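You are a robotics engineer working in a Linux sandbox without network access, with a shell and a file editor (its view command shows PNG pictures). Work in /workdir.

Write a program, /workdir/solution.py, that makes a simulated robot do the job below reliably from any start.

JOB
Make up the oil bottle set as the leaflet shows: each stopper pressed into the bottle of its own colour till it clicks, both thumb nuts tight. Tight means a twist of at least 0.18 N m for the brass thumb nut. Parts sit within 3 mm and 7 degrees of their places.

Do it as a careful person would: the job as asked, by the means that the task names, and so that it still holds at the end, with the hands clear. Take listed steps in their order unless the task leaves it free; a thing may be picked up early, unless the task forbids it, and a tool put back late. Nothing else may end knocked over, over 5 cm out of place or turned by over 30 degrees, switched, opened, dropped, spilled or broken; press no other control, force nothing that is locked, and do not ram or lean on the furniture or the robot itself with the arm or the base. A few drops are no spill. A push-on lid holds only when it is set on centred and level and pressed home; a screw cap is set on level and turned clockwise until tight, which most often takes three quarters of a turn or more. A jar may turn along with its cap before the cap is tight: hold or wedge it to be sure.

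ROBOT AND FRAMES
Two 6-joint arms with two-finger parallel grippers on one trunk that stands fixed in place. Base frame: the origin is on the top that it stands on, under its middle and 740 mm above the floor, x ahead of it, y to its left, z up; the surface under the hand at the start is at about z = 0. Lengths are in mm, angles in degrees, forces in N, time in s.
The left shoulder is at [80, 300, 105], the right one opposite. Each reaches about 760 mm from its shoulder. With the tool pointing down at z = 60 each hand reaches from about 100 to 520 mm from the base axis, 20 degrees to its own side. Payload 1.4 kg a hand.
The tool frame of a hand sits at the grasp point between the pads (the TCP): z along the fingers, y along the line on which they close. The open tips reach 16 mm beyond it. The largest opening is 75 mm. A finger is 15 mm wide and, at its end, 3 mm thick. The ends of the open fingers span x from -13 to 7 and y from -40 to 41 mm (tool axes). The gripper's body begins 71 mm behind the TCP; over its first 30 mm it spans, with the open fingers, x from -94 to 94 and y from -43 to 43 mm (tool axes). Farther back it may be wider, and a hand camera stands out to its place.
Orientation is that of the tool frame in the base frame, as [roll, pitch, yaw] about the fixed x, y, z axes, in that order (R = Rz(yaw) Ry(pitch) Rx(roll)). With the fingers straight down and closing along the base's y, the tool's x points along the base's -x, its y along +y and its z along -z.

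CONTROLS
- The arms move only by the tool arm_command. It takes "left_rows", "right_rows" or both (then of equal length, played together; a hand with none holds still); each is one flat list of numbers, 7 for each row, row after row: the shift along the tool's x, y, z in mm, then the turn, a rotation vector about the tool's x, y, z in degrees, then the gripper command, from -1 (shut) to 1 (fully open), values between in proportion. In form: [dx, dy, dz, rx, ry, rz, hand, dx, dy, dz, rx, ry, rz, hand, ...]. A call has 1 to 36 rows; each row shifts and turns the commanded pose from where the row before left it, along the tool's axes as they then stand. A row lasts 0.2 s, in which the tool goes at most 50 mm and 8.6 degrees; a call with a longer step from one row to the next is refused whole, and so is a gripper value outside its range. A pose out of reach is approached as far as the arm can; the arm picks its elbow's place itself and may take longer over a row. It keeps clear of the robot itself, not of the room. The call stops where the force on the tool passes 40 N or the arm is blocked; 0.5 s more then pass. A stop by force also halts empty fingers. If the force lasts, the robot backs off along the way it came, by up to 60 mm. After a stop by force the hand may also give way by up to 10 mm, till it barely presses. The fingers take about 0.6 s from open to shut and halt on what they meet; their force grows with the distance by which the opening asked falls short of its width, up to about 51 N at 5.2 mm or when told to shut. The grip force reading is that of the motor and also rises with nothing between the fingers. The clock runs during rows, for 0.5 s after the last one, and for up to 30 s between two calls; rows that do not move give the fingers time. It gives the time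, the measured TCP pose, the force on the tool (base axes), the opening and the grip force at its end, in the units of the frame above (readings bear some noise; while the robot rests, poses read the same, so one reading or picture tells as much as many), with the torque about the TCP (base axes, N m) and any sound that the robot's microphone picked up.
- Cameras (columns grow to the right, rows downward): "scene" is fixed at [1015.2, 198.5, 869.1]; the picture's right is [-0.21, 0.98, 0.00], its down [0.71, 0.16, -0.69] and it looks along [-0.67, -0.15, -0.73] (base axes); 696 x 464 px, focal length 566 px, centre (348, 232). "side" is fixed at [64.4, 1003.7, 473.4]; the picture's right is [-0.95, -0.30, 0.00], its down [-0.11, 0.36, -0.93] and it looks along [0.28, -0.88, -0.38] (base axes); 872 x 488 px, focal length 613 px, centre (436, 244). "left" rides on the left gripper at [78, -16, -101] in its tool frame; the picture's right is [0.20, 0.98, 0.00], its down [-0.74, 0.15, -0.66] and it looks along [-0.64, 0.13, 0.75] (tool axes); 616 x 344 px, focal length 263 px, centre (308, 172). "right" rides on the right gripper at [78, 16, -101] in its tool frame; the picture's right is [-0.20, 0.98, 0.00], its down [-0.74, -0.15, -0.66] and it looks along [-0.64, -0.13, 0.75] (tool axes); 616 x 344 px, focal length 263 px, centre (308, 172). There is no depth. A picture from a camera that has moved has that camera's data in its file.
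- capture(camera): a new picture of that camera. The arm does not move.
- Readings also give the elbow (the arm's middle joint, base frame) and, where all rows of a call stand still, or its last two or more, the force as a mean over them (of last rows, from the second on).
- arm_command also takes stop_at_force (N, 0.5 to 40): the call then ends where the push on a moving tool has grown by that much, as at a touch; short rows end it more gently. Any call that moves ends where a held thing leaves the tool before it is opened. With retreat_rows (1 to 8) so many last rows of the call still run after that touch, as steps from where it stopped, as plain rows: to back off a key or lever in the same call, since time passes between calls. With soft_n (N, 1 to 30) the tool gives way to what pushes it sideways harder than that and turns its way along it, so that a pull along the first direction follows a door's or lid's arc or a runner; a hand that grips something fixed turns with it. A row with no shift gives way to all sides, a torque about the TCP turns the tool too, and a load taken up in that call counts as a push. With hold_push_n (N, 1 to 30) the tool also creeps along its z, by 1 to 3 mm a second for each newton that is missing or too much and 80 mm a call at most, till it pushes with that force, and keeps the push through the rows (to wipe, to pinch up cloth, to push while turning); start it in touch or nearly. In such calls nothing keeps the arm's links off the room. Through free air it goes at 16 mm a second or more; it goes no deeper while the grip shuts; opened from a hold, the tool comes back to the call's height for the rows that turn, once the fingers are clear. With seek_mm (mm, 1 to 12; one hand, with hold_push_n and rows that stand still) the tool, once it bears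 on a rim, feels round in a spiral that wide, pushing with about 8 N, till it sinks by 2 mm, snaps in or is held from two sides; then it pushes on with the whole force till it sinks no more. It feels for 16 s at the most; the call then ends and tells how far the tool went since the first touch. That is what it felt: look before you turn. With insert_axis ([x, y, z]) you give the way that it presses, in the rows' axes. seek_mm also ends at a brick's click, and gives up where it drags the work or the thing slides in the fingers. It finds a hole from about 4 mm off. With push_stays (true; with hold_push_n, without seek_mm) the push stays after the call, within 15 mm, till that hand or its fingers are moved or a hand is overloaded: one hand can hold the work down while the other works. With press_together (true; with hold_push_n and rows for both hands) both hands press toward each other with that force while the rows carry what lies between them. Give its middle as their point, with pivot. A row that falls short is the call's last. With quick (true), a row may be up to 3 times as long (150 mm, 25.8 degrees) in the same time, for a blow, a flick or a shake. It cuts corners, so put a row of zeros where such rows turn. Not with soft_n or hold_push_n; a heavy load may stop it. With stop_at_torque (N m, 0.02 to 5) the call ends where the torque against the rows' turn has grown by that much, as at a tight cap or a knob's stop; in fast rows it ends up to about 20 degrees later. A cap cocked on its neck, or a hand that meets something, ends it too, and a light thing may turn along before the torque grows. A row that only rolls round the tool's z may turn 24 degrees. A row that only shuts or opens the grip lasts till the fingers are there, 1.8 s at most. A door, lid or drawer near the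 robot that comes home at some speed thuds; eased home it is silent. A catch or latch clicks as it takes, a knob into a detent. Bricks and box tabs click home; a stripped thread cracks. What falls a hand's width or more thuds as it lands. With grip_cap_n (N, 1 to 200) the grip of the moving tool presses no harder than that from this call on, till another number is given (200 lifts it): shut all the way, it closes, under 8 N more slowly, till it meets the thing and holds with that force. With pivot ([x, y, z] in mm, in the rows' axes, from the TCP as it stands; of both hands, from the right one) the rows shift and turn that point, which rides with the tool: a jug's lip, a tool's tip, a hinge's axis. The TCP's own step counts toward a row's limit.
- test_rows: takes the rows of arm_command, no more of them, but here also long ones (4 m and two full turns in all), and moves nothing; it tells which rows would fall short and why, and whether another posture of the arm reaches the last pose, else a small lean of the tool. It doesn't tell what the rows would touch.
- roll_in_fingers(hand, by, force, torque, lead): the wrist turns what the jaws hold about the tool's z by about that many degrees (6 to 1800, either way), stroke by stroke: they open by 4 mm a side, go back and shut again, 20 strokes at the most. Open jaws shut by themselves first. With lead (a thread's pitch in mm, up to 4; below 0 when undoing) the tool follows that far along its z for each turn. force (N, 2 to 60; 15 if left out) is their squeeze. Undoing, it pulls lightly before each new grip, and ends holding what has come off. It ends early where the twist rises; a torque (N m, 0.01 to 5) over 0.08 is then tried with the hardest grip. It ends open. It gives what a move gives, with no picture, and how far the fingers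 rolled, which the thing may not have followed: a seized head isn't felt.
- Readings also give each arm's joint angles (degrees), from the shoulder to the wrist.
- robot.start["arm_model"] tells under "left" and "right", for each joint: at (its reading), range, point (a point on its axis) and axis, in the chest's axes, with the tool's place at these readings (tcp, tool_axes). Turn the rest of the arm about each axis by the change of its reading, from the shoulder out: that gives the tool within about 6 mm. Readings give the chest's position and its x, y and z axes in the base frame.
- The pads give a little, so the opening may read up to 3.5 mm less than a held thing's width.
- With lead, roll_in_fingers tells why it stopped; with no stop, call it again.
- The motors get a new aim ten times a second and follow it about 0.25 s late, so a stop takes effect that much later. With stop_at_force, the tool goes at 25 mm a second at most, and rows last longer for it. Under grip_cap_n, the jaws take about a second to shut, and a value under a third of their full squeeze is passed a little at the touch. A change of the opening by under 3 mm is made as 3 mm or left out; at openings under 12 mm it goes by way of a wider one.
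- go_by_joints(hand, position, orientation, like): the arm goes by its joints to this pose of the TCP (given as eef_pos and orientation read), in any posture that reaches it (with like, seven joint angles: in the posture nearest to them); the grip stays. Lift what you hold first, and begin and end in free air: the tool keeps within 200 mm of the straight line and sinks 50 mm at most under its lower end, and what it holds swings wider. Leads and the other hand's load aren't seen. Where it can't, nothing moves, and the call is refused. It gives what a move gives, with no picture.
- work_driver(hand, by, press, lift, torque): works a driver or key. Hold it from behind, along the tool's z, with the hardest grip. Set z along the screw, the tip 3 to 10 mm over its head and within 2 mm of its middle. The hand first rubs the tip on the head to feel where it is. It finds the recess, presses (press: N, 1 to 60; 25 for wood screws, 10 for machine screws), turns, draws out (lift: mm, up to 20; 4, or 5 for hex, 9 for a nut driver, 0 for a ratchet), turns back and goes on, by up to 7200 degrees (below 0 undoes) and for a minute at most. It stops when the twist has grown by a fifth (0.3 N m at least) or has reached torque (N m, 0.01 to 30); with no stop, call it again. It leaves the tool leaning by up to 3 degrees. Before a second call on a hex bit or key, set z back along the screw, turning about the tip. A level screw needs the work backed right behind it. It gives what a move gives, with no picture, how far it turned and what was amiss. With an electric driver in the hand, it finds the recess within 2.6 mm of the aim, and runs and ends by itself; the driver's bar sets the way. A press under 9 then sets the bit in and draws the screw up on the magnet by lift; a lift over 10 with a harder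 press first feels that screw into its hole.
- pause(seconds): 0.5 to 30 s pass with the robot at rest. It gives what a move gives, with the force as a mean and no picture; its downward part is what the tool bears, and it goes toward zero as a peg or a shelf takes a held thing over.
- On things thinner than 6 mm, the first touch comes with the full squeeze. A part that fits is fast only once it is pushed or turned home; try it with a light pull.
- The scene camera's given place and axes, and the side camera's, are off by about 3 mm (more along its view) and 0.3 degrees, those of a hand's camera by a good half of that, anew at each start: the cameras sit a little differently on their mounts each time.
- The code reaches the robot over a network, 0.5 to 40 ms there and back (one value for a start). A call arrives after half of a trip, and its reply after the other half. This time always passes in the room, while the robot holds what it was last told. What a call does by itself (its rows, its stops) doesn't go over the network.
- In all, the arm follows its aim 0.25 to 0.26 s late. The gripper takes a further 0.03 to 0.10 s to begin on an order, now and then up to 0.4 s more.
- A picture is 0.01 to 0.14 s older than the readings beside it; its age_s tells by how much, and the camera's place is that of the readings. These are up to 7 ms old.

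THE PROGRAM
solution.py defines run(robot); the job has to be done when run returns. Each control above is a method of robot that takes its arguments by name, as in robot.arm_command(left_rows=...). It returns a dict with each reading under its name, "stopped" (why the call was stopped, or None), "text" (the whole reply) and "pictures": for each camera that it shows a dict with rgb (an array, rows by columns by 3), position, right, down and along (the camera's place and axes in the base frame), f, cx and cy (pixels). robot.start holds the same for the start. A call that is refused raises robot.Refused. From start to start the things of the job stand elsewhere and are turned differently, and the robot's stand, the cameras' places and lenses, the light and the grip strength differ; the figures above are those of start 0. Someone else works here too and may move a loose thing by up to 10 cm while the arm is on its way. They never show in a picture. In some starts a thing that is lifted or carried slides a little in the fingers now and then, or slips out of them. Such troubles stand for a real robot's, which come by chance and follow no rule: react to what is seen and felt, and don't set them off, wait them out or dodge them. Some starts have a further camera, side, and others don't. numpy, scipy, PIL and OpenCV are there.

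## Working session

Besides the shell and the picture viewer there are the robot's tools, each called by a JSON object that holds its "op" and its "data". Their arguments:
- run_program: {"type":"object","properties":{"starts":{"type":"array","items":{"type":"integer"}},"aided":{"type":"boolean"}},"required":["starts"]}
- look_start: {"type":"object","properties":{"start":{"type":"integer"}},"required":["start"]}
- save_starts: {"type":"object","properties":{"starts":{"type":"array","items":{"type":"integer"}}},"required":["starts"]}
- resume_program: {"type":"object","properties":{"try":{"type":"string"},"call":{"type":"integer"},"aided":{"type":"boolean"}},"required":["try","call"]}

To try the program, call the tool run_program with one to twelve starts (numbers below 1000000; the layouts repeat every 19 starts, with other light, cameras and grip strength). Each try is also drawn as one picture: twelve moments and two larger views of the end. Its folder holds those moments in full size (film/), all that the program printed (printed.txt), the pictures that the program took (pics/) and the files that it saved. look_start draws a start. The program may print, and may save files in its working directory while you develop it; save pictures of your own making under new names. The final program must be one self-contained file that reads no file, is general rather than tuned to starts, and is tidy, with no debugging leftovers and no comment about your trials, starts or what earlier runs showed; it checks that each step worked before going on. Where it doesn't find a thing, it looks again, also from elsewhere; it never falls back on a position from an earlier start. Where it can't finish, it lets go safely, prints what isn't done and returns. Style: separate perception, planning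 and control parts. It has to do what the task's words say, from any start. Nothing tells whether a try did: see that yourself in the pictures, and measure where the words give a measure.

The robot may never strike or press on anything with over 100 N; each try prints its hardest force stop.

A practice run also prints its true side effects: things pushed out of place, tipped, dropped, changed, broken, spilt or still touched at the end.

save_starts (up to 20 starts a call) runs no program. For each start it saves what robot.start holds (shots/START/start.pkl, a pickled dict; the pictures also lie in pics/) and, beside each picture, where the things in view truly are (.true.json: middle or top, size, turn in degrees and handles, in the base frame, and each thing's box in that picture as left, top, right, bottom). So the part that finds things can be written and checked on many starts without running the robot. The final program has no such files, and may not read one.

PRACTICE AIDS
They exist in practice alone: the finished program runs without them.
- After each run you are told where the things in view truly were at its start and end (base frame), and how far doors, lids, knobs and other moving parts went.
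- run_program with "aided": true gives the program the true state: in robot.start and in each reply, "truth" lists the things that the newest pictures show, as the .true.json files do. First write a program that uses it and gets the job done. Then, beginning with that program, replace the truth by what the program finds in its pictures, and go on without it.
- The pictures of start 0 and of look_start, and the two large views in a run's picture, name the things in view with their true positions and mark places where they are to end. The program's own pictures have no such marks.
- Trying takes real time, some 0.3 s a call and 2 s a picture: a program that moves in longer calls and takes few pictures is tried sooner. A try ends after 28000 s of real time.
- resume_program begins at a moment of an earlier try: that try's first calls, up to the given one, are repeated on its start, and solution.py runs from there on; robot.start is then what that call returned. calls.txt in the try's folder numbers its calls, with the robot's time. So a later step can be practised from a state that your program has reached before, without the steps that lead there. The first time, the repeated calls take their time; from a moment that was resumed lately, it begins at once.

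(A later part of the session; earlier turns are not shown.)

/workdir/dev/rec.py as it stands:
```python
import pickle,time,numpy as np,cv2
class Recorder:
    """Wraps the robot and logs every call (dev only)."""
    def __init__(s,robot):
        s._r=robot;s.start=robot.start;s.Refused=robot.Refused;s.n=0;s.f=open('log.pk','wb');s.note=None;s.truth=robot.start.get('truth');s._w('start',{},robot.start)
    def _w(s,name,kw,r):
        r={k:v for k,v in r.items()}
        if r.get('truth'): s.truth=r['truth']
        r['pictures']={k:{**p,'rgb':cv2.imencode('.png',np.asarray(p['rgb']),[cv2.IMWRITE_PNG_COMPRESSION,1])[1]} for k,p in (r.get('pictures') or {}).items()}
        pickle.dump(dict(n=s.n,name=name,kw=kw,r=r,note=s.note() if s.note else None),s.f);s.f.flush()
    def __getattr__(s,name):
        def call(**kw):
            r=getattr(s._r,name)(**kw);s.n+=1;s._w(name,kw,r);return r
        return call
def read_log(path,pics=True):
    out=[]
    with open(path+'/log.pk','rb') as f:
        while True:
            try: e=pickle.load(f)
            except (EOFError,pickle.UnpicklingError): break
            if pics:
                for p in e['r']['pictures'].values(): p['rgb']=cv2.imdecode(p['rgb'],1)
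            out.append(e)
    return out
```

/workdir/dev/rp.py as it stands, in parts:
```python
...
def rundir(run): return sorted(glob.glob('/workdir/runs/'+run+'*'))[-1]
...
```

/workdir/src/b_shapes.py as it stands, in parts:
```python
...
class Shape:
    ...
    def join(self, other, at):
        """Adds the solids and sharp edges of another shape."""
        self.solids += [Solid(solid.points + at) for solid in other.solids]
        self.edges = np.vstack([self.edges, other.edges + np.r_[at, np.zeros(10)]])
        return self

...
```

{"op": "run_program", "data": {"starts": [11], "aided": true}}

```text
start 11: the program ran to its end; ended at 1986 s after 1065 calls; force stops 0; side effects: none; picture: runs/030_start11/film.png
truly, at the start (base frame, mm): oak caddy middle [239.0, 10.0, 105.0], turned 80.0 degrees; pale divider middle [279.0, 232.0, 34.0], turned -76.0 degrees; dark divider middle [325.0, 244.0, 34.0], turned -76.0 degrees; oak handle middle [491.0, 310.0, 29.0], turned -85.0 degrees; green oil bottle middle [237.0, -351.0, 64.0], turned -1.0 degrees; cork drip collar middle [320.0, -333.0, 6.0], turned 170.0 degrees; black oil bottle middle [376.0, -156.0, 64.0], turned 148.0 degrees; cork drip collar middle [575.0, -209.0, 6.0], turned 136.0 degrees; white oil bottle middle [394.0, -250.0, 64.0], turned -87.0 degrees; cork drip collar middle [505.0, -426.0, 6.0], turned 26.0 degrees; blue oil bottle middle [577.0, -126.0, 64.0], turned 54.0 degrees; cork drip collar middle [286.0, -227.0, 6.0], turned 158.0 degrees; brass thumb nut middle [401.0, 487.0, 8.0], turned 8.0 degrees; brass thumb nut middle [175.0, 269.0, 8.0], turned -36.0 degrees; green stopper middle [191.0, 154.0, 13.0], turned 103.0 degrees; black stopper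 middle [452.0, 133.0, 14.0], turned 147.0 degrees
truly, at the end (base frame, mm): oak caddy middle [281.0, -138.0, 105.0], turned 95.0 degrees; pale divider middle [281.0, -139.0, 38.0], turned -85.0 degrees; dark divider middle [281.0, -139.0, 38.0], turned 5.0 degrees; oak handle middle [280.0, -139.0, 191.0], turned -85.0 degrees; green oil bottle middle [253.0, -172.0, 74.0], turned 94.0 degrees; cork drip collar middle [255.0, -173.0, 106.0], turned -89.0 degrees; black oil bottle middle [247.0, -110.0, 74.0], turned -176.0 degrees; cork drip collar middle [313.0, -167.0, 106.0], turned -142.0 degrees; white oil bottle middle [313.0, -165.0, 74.0], turned 7.0 degrees; cork drip collar middle [310.0, -106.0, 106.0], turned 108.0 degrees; blue oil bottle middle [309.0, -105.0, 74.0], turned -175.0 degrees; cork drip collar middle [247.0, -112.0, 106.0], turned -111.0 degrees; brass thumb nut middle [288.0, -220.0, 205.0], turned -95.0 degrees; brass thumb nut middle [243.0, 45.0, 8.0], turned -36.0 degrees; green stopper middle [253.0, -172.0, 140.0], turned -125.0 degrees; black stopper middle [247.0, -110.0, 140.0], turned -147.0 degrees
Setback: the left hand doesn't get to the blue stopper
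Setback: the nut isn't fast
Setback: no way found to get at the nut
Setback: the nut isn't where it was
Setback: the nut isn't where it was
Setback: the nut isn't where it was
Setback: the nut isn't where it was
Setback: the nut isn't where it was
```

```bash
cd /workdir; grep -v "miss" runs/030*/say.txt | cut -c1-170 | head -190
```

```text
70 #16 p7 == pale divider left 8.8 to caddy [0.0 0.0 9.0] hold [0.0 0.0 0.0 -41.0 0.0 56.0]
77 #23 p10 gripped pale divider opening 5.1 off [0.2 -0.1 0.3 0.5 0.8 -0.0]
103 #41 p21   gate 36 height 28.7
107 #44 p23   down 11.4
112 #48 p24 released pale divider None [0.0 0.0 0.0 0.0 0.0 0.0]
115 #50 p25 == dark divider left 1.8 to caddy [0.0 0.0 9.0] hold [0.0 -10.0 0.0 34.0 0.0 55.7]
124 #58 p28 gripped dark divider opening 3.1 off [-0.3 0.3 0.2 -1.6 -0.7 -0.8]
160 #72 p35   gate 56 height 46.6
167 #75 p36   gate 36 height 27.0
175 #78 p37   gate 28 height 18.6
179 #80 p38   down 1.2
184 #84 p39 released dark divider 0.88 [0.0 0.0 -0.2 0.2 -0.2 0.1]
192 #87 p40 == black bottle right 1.9 to caddy [29.5 30.0 9.0] hold [-7.9 -29.3 -29.3 -1.6 0.9 115.2]
200 #94 p43 gripped black bottle opening 24.1 off [0.0 -0.1 -0.2 0.8 -0.4 -0.3]
227 #110 p52   gate 56 height 47.9
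232 #113 p53   gate 36 height 28.7
236 #115 p54   down 0.2
240 #119 p55 released black bottle 0.83 [-0.3 -0.1 -0.2 1.4 -0.1 -0.2]
244 #121 p56 == green bottle right 1.8 to caddy [-29.5 30.0 9.0] hold [2.6 -19.9 14.8 -1.6 -0.4 115.5]
251 #128 p59 gripped green bottle opening 24.5 off [0.1 -0.0 0.1 0.2 0.9 -0.6]
277 #141 p66   gate 56 height 46.6
282 #144 p67   gate 36 height 27.2
286 #146 p68   down -0.6
290 #150 p69 released green bottle 0.7 [0.1 -0.0 -0.2 -0.7 -0.8 -0.1]
294 #152 p70 == blue bottle right 3.9 to caddy [29.5 -30.0 9.0] hold [-20.9 -36.2 -57.5 -1.0 1.8 114.9]
303 #160 p73 gripped blue bottle opening 24.1 off [-0.3 -0.4 0.1 0.7 -0.4 2.2]
333 #178 p84   gate 56 height 48.9
340 #182 p86   gate 36 height 28.5
344 #184 p87   down 1.2
349 #188 p88 released blue bottle 0.79 [0.0 0.0 -0.2 0.3 -1.7 0.5]
353 #190 p89 == white bottle right 1.6 to caddy [-29.5 -30.0 9.0] hold [-5.2 -19.5 -29.7 -1.4 0.8 115.5]
363 #199 p93 gripped white bottle opening 24.1 off [-0.0 -0.1 0.0 -0.3 0.1 -0.9]
391 #214 p101   gate 56 height 46.4
397 #217 p102   gate 36 height 26.9
401 #220 p104   down 0.0
406 #224 p105 released white bottle 0.8 [-0.1 0.2 0.2 0.2 -0.2 0.1]
411 #226 p106 == collar right 4.9 to black bottle [0.0 0.0 94.5] hold [-13.7 10.5 104.3 -0.3 1.1 15.5]
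418 #233 p109 gripped collar opening 38.8 off [0.0 -0.1 0.1 -0.0 0.2 -0.8]
442 #247 p116   gate 33.5 height 23.9
445 #249 p117   down 1.3
449 #253 p118 released collar 0.98 [-0.0 0.0 0.0 0.8 -0.1 -0.2]
456 #256 p119 == collar right 5.1 to green bottle [0.0 0.0 94.5] hold [-7.9 7.9 89.8 0.0 0.4 15.6]
465 #264 p122 gripped collar opening 38.1 off [0.1 -0.0 -0.1 -0.1 -0.1 -0.6]
489 #278 p129   gate 33.5 height 24.8
493 #280 p130   down 3.6
496 #284 p131 released collar 1.0 [0.0 -0.0 0.0 -0.2 -0.7 -0.3]
503 #287 p132 == collar right 8.7 to blue bottle [0.0 0.0 94.5] hold [6.5 -24.4 29.5 -3.7 -2.1 14.3]
513 #299 p137 gripped collar opening 37.4 off [0.2 0.4 0.1 -1.0 0.2 -2.2]
535 #312 p144   gate 33.5 height 21.1
539 #314 p145   down 3.1
543 #318 p146 released collar 0.98 [-0.2 -0.1 -0.0 -1.6 -1.0 -1.3]
547 #320 p147 == collar right 8.3 to white bottle [0.0 0.0 94.5] hold [0.0 -20.0 0.0 -3.7 0.0 14.7]
555 #328 p150 gripped collar opening 38.1 off [-0.1 0.5 -0.0 -0.6 -0.0 -2.0]
577 #341 p157   gate 33.5 height 24.3
580 #343 p158   down 0.5
585 #347 p159 released collar 0.95 [0.1 0.0 0.0 -1.7 0.6 -0.7]
596 #351 p160 == black stopper left 6.4 to black bottle [0.0 0.0 128.0] hold [0.0 -42.0 0.0 -4.8 0.0 11.8]
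603 #358 p163 gripped black stopper opening 25.5 off [0.2 -0.1 -0.3 1.1 -0.4 0.3]
633 #372 p170   gate 16 height 6.2
638 #374 p171   down 2.8
644 #375 p171 heard: snap
644 #375 p171   pressed 11 ['snap'] [217.2 55.5 140.3] [-0.5 -1.0 -1.1]
649 #379 p172 released black stopper 0.76 [0.0 -0.1 0.0 -0.1 -0.3 0.5]
665 #382 p173 == green stopper left 18.7 to None [390.0 -140.0 12.4] hold [-55.6 0.0 171.2 -2.7 0.0 13.4]
680 #390 p176 gripped green stopper opening 25.8 off [0.2 0.7 0.0 0.6 -0.4 0.2]
698 #397 p179   down 0.1
701 #401 p180 released green stopper 0.98 [0.8 -0.0 0.0 -3.5 -2.1 -9.2]
711 #405 p181 == green stopper right 6.6 to green bottle [0.0 0.0 128.0] hold [0.0 -66.0 0.0 -5.9 0.0 9.5]
720 #414 p185 gripped green stopper opening 25.5 off [-0.2 0.0 -0.0 1.0 0.1 -0.4]
750 #428 p192   gate 16 height 7.9
755 #430 p193   down 2.6
762 #431 p193   pressed 11 [] [202.3 -23.0 148.1] [-0.6 -0.8 -0.4]
770 #432 p193 heard: snap
770 #432 p193   pressed 15 ['snap'] [201.8 -23.3 146.7] [-0.3 0.7 -2.1]
776 #436 p194 released green stopper 0.58 [0.0 0.1 0.0 0.2 0.5 -0.0]
792 #439 p195 == blue stopper left 17.1 to blue bottle [0.0 0.0 128.0] hold [18.8 -70.3 25.9 -5.2 -3.0 8.9]
807 #451 p200 SETBACK the left hand doesn't get to the blue stopper
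823 #463 p207 == blue stopper left 12.7 to blue bottle [0.0 0.0 128.0] hold [-105.8 0.0 145.6 -5.4 0.0 10.8]
830 #470 p210 gripped blue stopper opening 25.5 off [0.2 0.2 0.0 0.2 -0.8 0.2]
871 #493 p225   gate 16 height 7.2
877 #497 p228   down 5.6
883 #498 p228   pressed 11 [] [291.8 2.5 155.5] [0.3 -0.7 -0.5]
889 #499 p228   pressed 15 [] [291.8 2.8 155.9] [0.7 0.4 0.4]
895 #500 p228 heard: snap
895 #500 p228   pressed 19 ['snap'] [293.3 1.6 154.7] [1.6 -0.3 -0.5]
900 #504 p229 released blue stopper 0.73 [-0.0 -0.6 -0.0 -5.5 9.2 2.7]
904 #506 p230 == white stopper left 11.9 to white bottle [0.0 0.0 128.0] hold [0.0 -66.0 0.0 -5.9 0.0 9.5]
911 #514 p233 gripped white stopper opening 25.8 off [0.3 -0.1 -0.2 -0.9 0.6 0.4]
937 #531 p244   gate 16 height 8.0
943 #536 p248   down 4.1
950 #537 p248   pressed 11 [] [275.8 -54.3 149.3] [-0.7 0.3 -0.4]
956 #538 p248   pressed 15 [] [276.1 -54.5 149.2] [0.3 0.0 -0.2]
961 #539 p248 heard: snap
961 #539 p248   pressed 19 ['snap'] [275.0 -54.5 148.0] [-0.2 -0.1 -1.0]
966 #543 p249 released white stopper 0.89 [-0.0 -0.7 0.0 -4.9 -0.9 1.7]
970 #545 p250 == handle left 1.5 to caddy [0.0 0.0 184.2] hold [46.6 -0.0 173.9 4.4 -0.0 12.6]
979 #555 p254 gripped handle opening 21.1 off [-0.1 -0.1 -0.0 -0.0 -0.8 0.9]
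1004 #571 p264   gate 25 height 16.1
1007 #573 p265   down 2.3
1012 #577 p266 released handle 1.0 [-0.0 0.1 0.1 -0.4 -0.0 0.2]
1017 #580 p267 == nut left 4.1 to caddy [-82.0 0.0 203.0] hold [0.0 -35.0 0.0 -5.4 0.0 17.0]
1028 #590 p271 gripped nut opening 24.1 off [-0.1 0.1 0.0 -0.9 -0.2 -0.9]
1061 #605 p279   gate 6.2 height 0.0
1065 #607 p280   down 0.2
1071 #611 p281 released nut 0.8 [0.0 -0.0 0.0 0.2 0.2 -0.2]
1071 #611 p281 == fasten nut right 9.9 110.0
1097 #622 p285   stroke 0 T 0.05 F [0.5 -0.4 0.1] nut [-82.3 0.1 203.0] 25.2
1113 #628 p286   stroke 1 T 0.06 F [0.4 -1.1 0.3] nut [-82.3 0.0 202.9] 23.8
1124 #633 p287   stroke 2 T -0.04 F [1.1 -0.1 -0.2] nut [-82.3 -0.0 202.6] 25.5
1135 #638 p288   stroke 3 T 0.02 F [0.2 -1.1 0.6] nut [-82.4 0.0 202.4] 24.1
1147 #643 p289   stroke 4 T 0.02 F [-0.3 0.2 1.9] nut [-82.4 0.0 202.0] 25.2
1158 #649 p290   stroke 5 T 0.09 F [-0.2 -1.5 1.8] nut [-82.4 0.0 201.8] 24.8
1170 #655 p291   stroke 6 T 0.06 F [-0.6 -0.2 2.0] nut [-82.3 0.0 201.5] 23.8
1182 #661 p292   stroke 7 T 0.01 F [0.1 -0.7 0.6] nut [-82.2 -0.0 201.2] 25.2
1193 #666 p293   stroke 8 T 0.01 F [-0.5 -1.3 0.3] nut [-82.2 -0.0 200.8] 24.1
1204 #671 p294   stroke 9 T 0.05 F [-1.0 0.6 2.7] nut [-82.1 -0.0 200.6] 25.2
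1216 #676 p295   stroke 10 T 0.00 F [0.3 -0.3 2.2] nut [-82.0 -0.0 200.3] 24.8
1226 #681 p296   stroke 11 T 0.01 F [-0.2 -0.9 -0.6] nut [-82.0 -0.0 200.1] 24.1
1237 #686 p297   stroke 12 T 0.00 F [-0.8 0.7 0.3] nut [-82.0 -0.1 199.8] 25.2
1250 #691 p298   stroke 13 T 0.02 F [-0.4 -0.6 0.7] nut [-81.9 -0.1 199.4] 23.8
1261 #696 p299   stroke 14 T 0.01 F [0.5 0.3 2.5] nut [-81.9 -0.1 199.1] 25.5
1272 #701 p300   stroke 15 T 0.01 F [0.1 0.8 -0.1] nut [-81.8 -0.1 199.1] 24.1
1283 #706 p301   stroke 16 T 0.03 F [0.1 -0.4 2.5] nut [-81.8 -0.1 198.7] 25.2
1294 #711 p302   stroke 17 T 0.07 F [0.4 -1.0 0.3] nut [-81.7 -0.1 198.3] 24.8
1307 #716 p303   stroke 18 T -0.03 F [0.5 0.2 0.0] nut [-81.7 -0.1 198.1] 24.5
1320 #721 p304   stroke 19 T -0.05 F [1.8 -0.6 0.9] nut [-81.6 -0.1 197.7] 24.1
1332 #726 p305   stroke 20 T -0.01 F [0.9 0.7 0.4] nut [-81.6 -0.1 197.6] 24.1
1344 #731 p306   stroke 21 T 0.01 F [0.8 -0.4 -0.1] nut [-81.5 -0.1 197.6] 24.8
1356 #736 p307   stroke 22 T 0.03 F [1.3 -1.4 -0.1] nut [-81.5 -0.1 197.5] 24.5
1369 #742 p308   stroke 23 T -0.01 F [1.0 -0.8 0.4] nut [-81.4 -0.1 197.5] 24.8
1380 #747 p309   stroke 24 T 0.05 F [1.6 -1.5 0.0] nut [-81.3 -0.0 197.6] 24.8
1391 #752 p310   stroke 25 T -0.02 F [1.3 -1.0 0.2] nut [-81.2 -0.0 197.6] 25.2
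1401 #757 p311   stroke 26 T 0.02 F [1.4 -1.1 -0.7] nut [-81.2 -0.0 197.5] 24.8
1412 #762 p312   stroke 27 T 0.08 F [1.1 -0.3 0.6] nut [-81.1 -0.0 197.6] 25.2
1422 #767 p313   stroke 28 T -0.05 F [0.2 -2.8 0.0] nut [-81.0 -0.0 197.6] 25.2
1433 #772 p314   stroke 29 T 0.03 F [0.7 -2.1 0.0] nut [-80.9 -0.0 197.5] 25.2
1444 #777 p315   stroke 30 T 0.02 F [-0.2 -0.3 0.8] nut [-80.9 -0.0 197.6] 25.2
1458 #783 p316   stroke 31 T 0.02 F [0.7 -1.9 -2.5] nut [-80.8 0.0 197.6] 25.2
1469 #788 p317   stroke 32 T 0.05 F [1.5 -0.8 0.3] nut [-80.8 0.0 197.6] 25.2
1481 #793 p318   stroke 33 T 0.05 F [0.1 -1.2 1.3] nut [-80.7 0.1 197.6] 25.2
1492 #798 p319   stroke 34 T 0.07 F [1.5 -1.0 0.3] nut [-80.6 0.1 197.7] 25.2
1504 #803 p320   stroke 35 T 0.03 F [1.0 -2.3 0.4] nut [-80.5 0.1 197.6] 25.2
1516 #808 p321   stroke 36 T 0.04 F [1.4 -1.5 0.3] nut [-80.5 0.1 197.6] 25.2
1526 #813 p322   stroke 37 T 0.06 F [1.1 -1.5 0.8] nut [-80.4 0.1 197.6] 25.2
1537 #818 p323   stroke 38 T 0.06 F [1.6 0.5 -0.2] nut [-80.3 0.1 197.6] 25.2
1543 #824 p324 SETBACK the nut isn't fast
1550 #831 p330 == fasten nut right 15.7 90.0
1565 #842 p334   stroke 0 T 0.09 F [-0.4 -2.2 0.0] nut [-81.3 0.0 197.2] 25.5
1574 #847 p335   stroke 1 T 0.07 F [-0.1 -1.2 -0.4] nut [-81.3 -0.0 196.7] 25.2
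1583 #852 p336   stroke 2 T 0.08 F [-0.1 -2.1 -0.3] nut [-81.3 -0.0 196.5] 25.2
1592 #858 p337   stroke 3 T 0.09 F [0.0 -0.6 -0.5] nut [-81.3 -0.1 196.4] 25.2
1602 #863 p338   stroke 4 T 0.07 F [0.7 0.7 2.2] nut [-81.3 -0.1 196.2] 25.2
1612 #868 p339   stroke 5 T 0.05 F [0.4 -1.0 0.0] nut [-81.2 -0.1 196.2] 25.5
1623 #874 p340   stroke 6 T 0.09 F [1.5 -0.2 1.9] nut [-81.2 -0.1 196.1] 25.2
1633 #879 p341   stroke 7 T 0.12 F [-0.6 -0.2 -0.4] nut [-81.2 -0.2 196.1] 25.2
1643 #884 p342   stroke 8 T 0.10 F [-0.4 -1.5 0.1] nut [-81.2 -0.2 196.1] 25.2
1655 #889 p343   stroke 9 T 0.11 F [0.3 -1.1 0.3] nut [-81.2 -0.2 196.1] 25.2
1664 #894 p344   stroke 10 T 0.05 F [-0.3 0.6 -0.4] nut [-81.1 -0.2 196.1] 25.5
1676 #900 p345   stroke 11 T 0.05 F [-0.6 0.0 0.6] nut [-81.1 -0.2 196.0] 25.2
1687 #905 p346   stroke 12 T 0.11 F [-0.5 -1.4 0.5] nut [-81.1 -0.2 196.0] 25.2
1697 #910 p347   stroke 13 T 0.15 F [0.2 0.0 0.8] nut [-81.0 -0.2 196.0] 25.2
1705 #915 p348    twist 2 T 0.20 yaw -102.2 [0.4 -0.7 0.0] ['snap']
1707 #916 p348    twist 4 T 0.33 yaw -103.8 [2.4 -1.3 1.9] ['snap']
1709 #917 p348    twist 6 T 0.25 yaw -106.0 [0.3 -0.1 1.2] ['snap']
1711 #918 p348    twist 8 T 0.26 yaw -108.0 [3.3 -0.8 1.7] ['snap']
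1713 #919 p348    twist 10 T 0.21 yaw -110.4 [0.5 -0.4 0.4] ['snap']
1715 #920 p348    twist 12 T 0.14 yaw -112.6 [1.0 0.6 2.1] ['snap']
1717 #921 p348    twist 14 T 0.09 yaw -114.5 [-0.8 -0.4 0.7] ['snap']
1719 #922 p348    twist 16 T 0.09 yaw -117.0 [1.2 -0.1 1.4] ['snap']
1721 #923 p348    twist 18 T 0.02 yaw -119.0 [-0.1 0.2 1.7] ['snap']
1724 #924 p348    twist 20 T 0.00 yaw -121.3 [1.7 0.1 1.3] ['snap']
1726 #925 p348    twist 22 T 0.23 yaw -122.1 [1.7 0.0 2.0] ['snap']
1729 #926 p348    twist 24 T 0.28 yaw -123.2 [2.1 -0.4 2.2] ['snap']
1732 #927 p348    twist 26 T 0.34 yaw -124.8 [3.2 -0.3 1.5] ['snap']
1734 #928 p348    twist 28 T 0.34 yaw -126.9 [1.1 -0.2 0.0] ['snap']
1737 #929 p348    twist 30 T 0.38 yaw -128.5 [0.5 1.0 2.0] ['snap']
1744 #935 p349 == nut right 5.0 to caddy [82.0 0.0 203.0] hold [31.3 -31.3 86.0 -0.0 -5.9 16.5]
1746 #937 p349 right hand out of reach, approached as far as the arm can: row 4 (row 4: the arm would meet the other arm; short by 3.0 mm and 2.0 degrees)
1754 #947 p353 gripped nut opening 24.1 off [-0.2 0.1 -0.1 -0.5 -0.7 -0.6]
1755 #948 p353 right hand out of reach, approached as far as the arm can: row 5 (row 5: the arm would meet the other arm; short by 3.0 mm and 1.0 degrees)
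1758 #951 p354 right hand out of reach, approached as far as the arm can: row 3 (row 3: the arm would meet the other arm; short by 19.0 mm and 3.0 degrees)
1761 #955 p356 right hand out of reach, approached as far as the arm can: row 2 (row 2: the arm would meet the other arm; short by 11.0 mm and 1.0 degrees)
1790 #974 p369   gate 6.2 height -0.8
1793 #978 p372   down -2.3
1795 #980 p372 heard: thud
1797 #982 p373 released nut False [0.0 0.0 0.0 0.0 0.0 0.0]
1797 #982 p373 SETBACK no way found to get at the nut
1807 #989 p379 == fasten nut right 9.3 119.99999999999999
1815 #997 p385 SETBACK the nut isn't where it was
1825 #1005 p391 == fasten nut right 9.3 119.99999999999999
```

View /workdir/runs/030_start11/film.png

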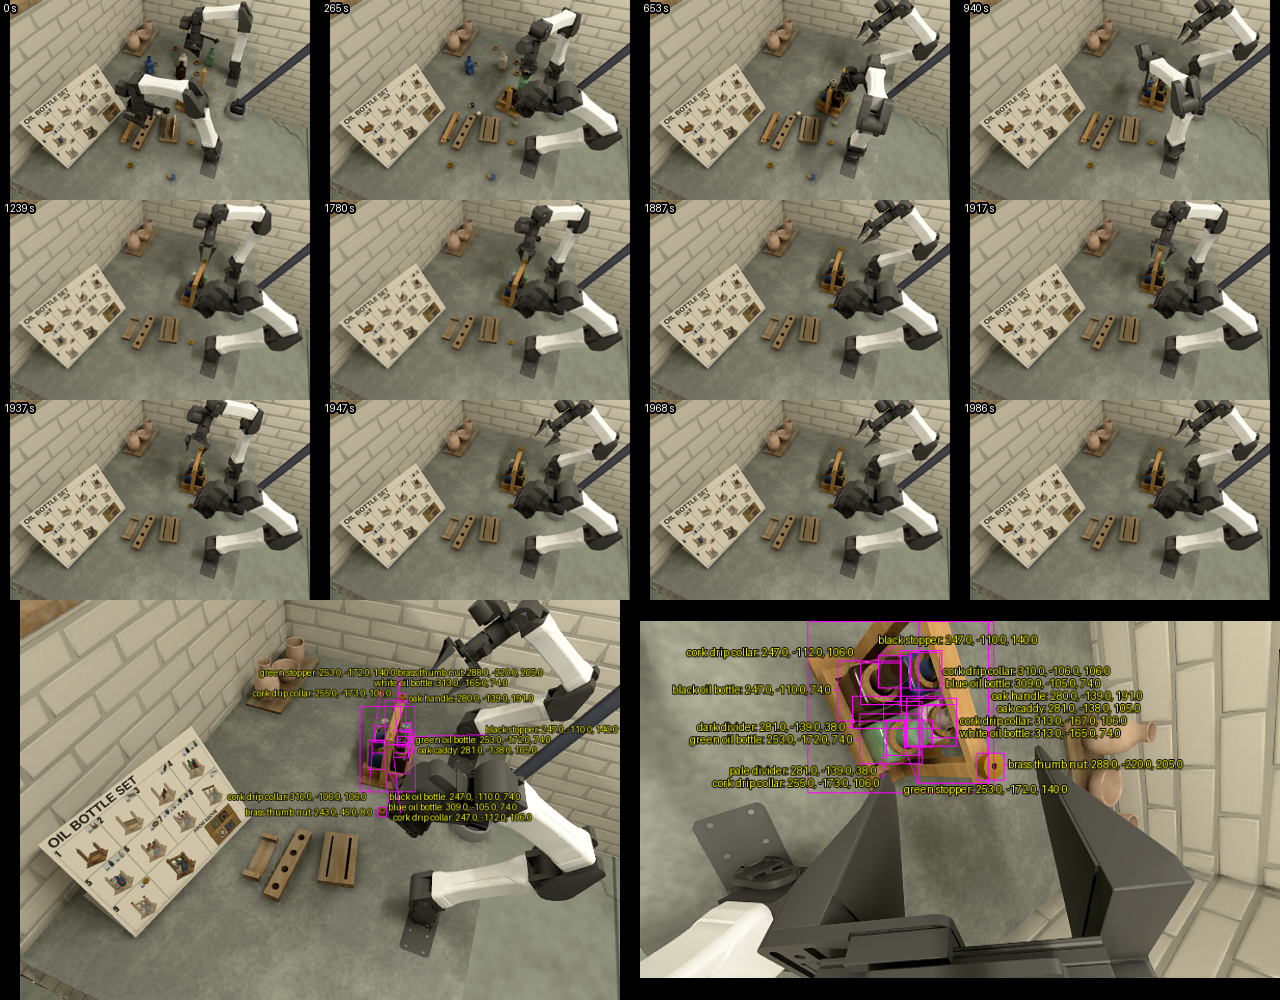

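```bash
cd /workdir; cat > dev/th.py <<'E'
"""history of true poses: th.py RUN key [from to]"""
from rp import *
L=read_log(rundir(sys.argv[1]),False);last=None;p=0;a,b=(int(sys.argv[3]),int(sys.argv[4])) if len(sys.argv)>3 else (0,1e9)
out=[]
for e in L:
    p+=e['name']=='capture'
    v=[(*map(int,t['centre']),int(t['yaw']),t['tilt']) for t in e['r'].get('truth') or [] if sys.argv[2] in t['name']]
    if v and (last is None or len(v)!=len(last) or np.abs(np.array(v)-np.array(last)).max()>1) and a<=e['n']<=b: out.append('#%d p%d %s'%(e['n'],p,' '.join(str(x).replace(' ','') for x in v)));last=v
print(' | '.join(out))
E
python3 dev/th.py 030 caddy; awk '$2 ~ /#/ {n=substr($2,2)+0; if ((n>=470 && n<=504)||(n>=950 && n<=982)) print}' runs/030*/say.txt | cut -c1-150
```

```text
#0 p0 (239,10,105,80,0) | #437 p194 (243,-35,105,88,0) | #505 p229 (241,-34,105,89,0) | #789 p317 (240,-36,105,88,0) | #961 p360 (281,-138,105,95,0)
830 #470 p210 gripped blue stopper opening 25.5 off [0.2 0.2 0.0 0.2 -0.8 0.2]
846 #478 p215    miss [0.2 0.6 0.4 -0.9 0.9 41.5] F [0.3 -0.4 -0.3]
853 #483 p218    miss [-1.0 -0.2 -0.1 1.1 1.4 20.2] F [-0.8 0.1 0.6]
858 #487 p221    miss [-0.9 -1.1 -0.3 1.8 -0.1 22.8] F [-0.7 -0.1 0.0]
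863 #491 p224    miss [1.3 0.2 -0.4 0.2 -1.6 20.4] F [0.0 0.3 0.6]
871 #493 p225    miss [0.1 -2.0 -0.2 -1.2 0.2 7.2] F [-0.4 -0.6 0.0]
871 #493 p225   gate 16 height 7.2
877 #497 p228    miss [-5.2 -5.0 1.6 -4.3 11.4 4.2] F [-0.1 1.4 1.1]
877 #497 p228   down 5.6
883 #498 p228   pressed 11 [] [291.8 2.5 155.5] [0.3 -0.7 -0.5]
889 #499 p228   pressed 15 [] [291.8 2.8 155.9] [0.7 0.4 0.4]
895 #500 p228 heard: snap
895 #500 p228   pressed 19 ['snap'] [293.3 1.6 154.7] [1.6 -0.3 -0.5]
900 #504 p229 released blue stopper 0.73 [-0.0 -0.6 -0.0 -5.5 9.2 2.7]
1758 #951 p354 right hand out of reach, approached as far as the arm can: row 3 (row 3: the arm would meet the other arm; short by 19.0 mm and 3.0 deg
1761 #955 p356 right hand out of reach, approached as far as the arm can: row 2 (row 2: the arm would meet the other arm; short by 11.0 mm and 1.0 deg
1764 #960 p360    miss [-2.6 1.9 -1.1 -61.0 199.5 -184.0] F [-1.2 -5.7 -0.8]
1781 #966 p363    miss [-0.1 0.2 -0.0 -0.5 -2.1 10.9] F [-1.5 -2.5 -3.0]
1785 #970 p366    miss [0.1 -0.0 0.0 -0.4 -0.4 11.6] F [-0.8 0.3 -1.7]
1790 #974 p369    miss [-0.1 0.2 0.0 0.3 0.4 -0.8] F [2.2 1.4 1.3]
1790 #974 p369   gate 6.2 height -0.8
1793 #978 p372    miss [0.0 0.2 0.1 -0.4 0.3 -2.3] F [-0.3 0.1 -0.8]
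1793 #978 p372   down -2.3
1795 #980 p372 heard: thud
1797 #982 p373 released nut False [0.0 0.0 0.0 0.0 0.0 0.0]
1797 #982 p373 SETBACK no way found to get at the nut
```

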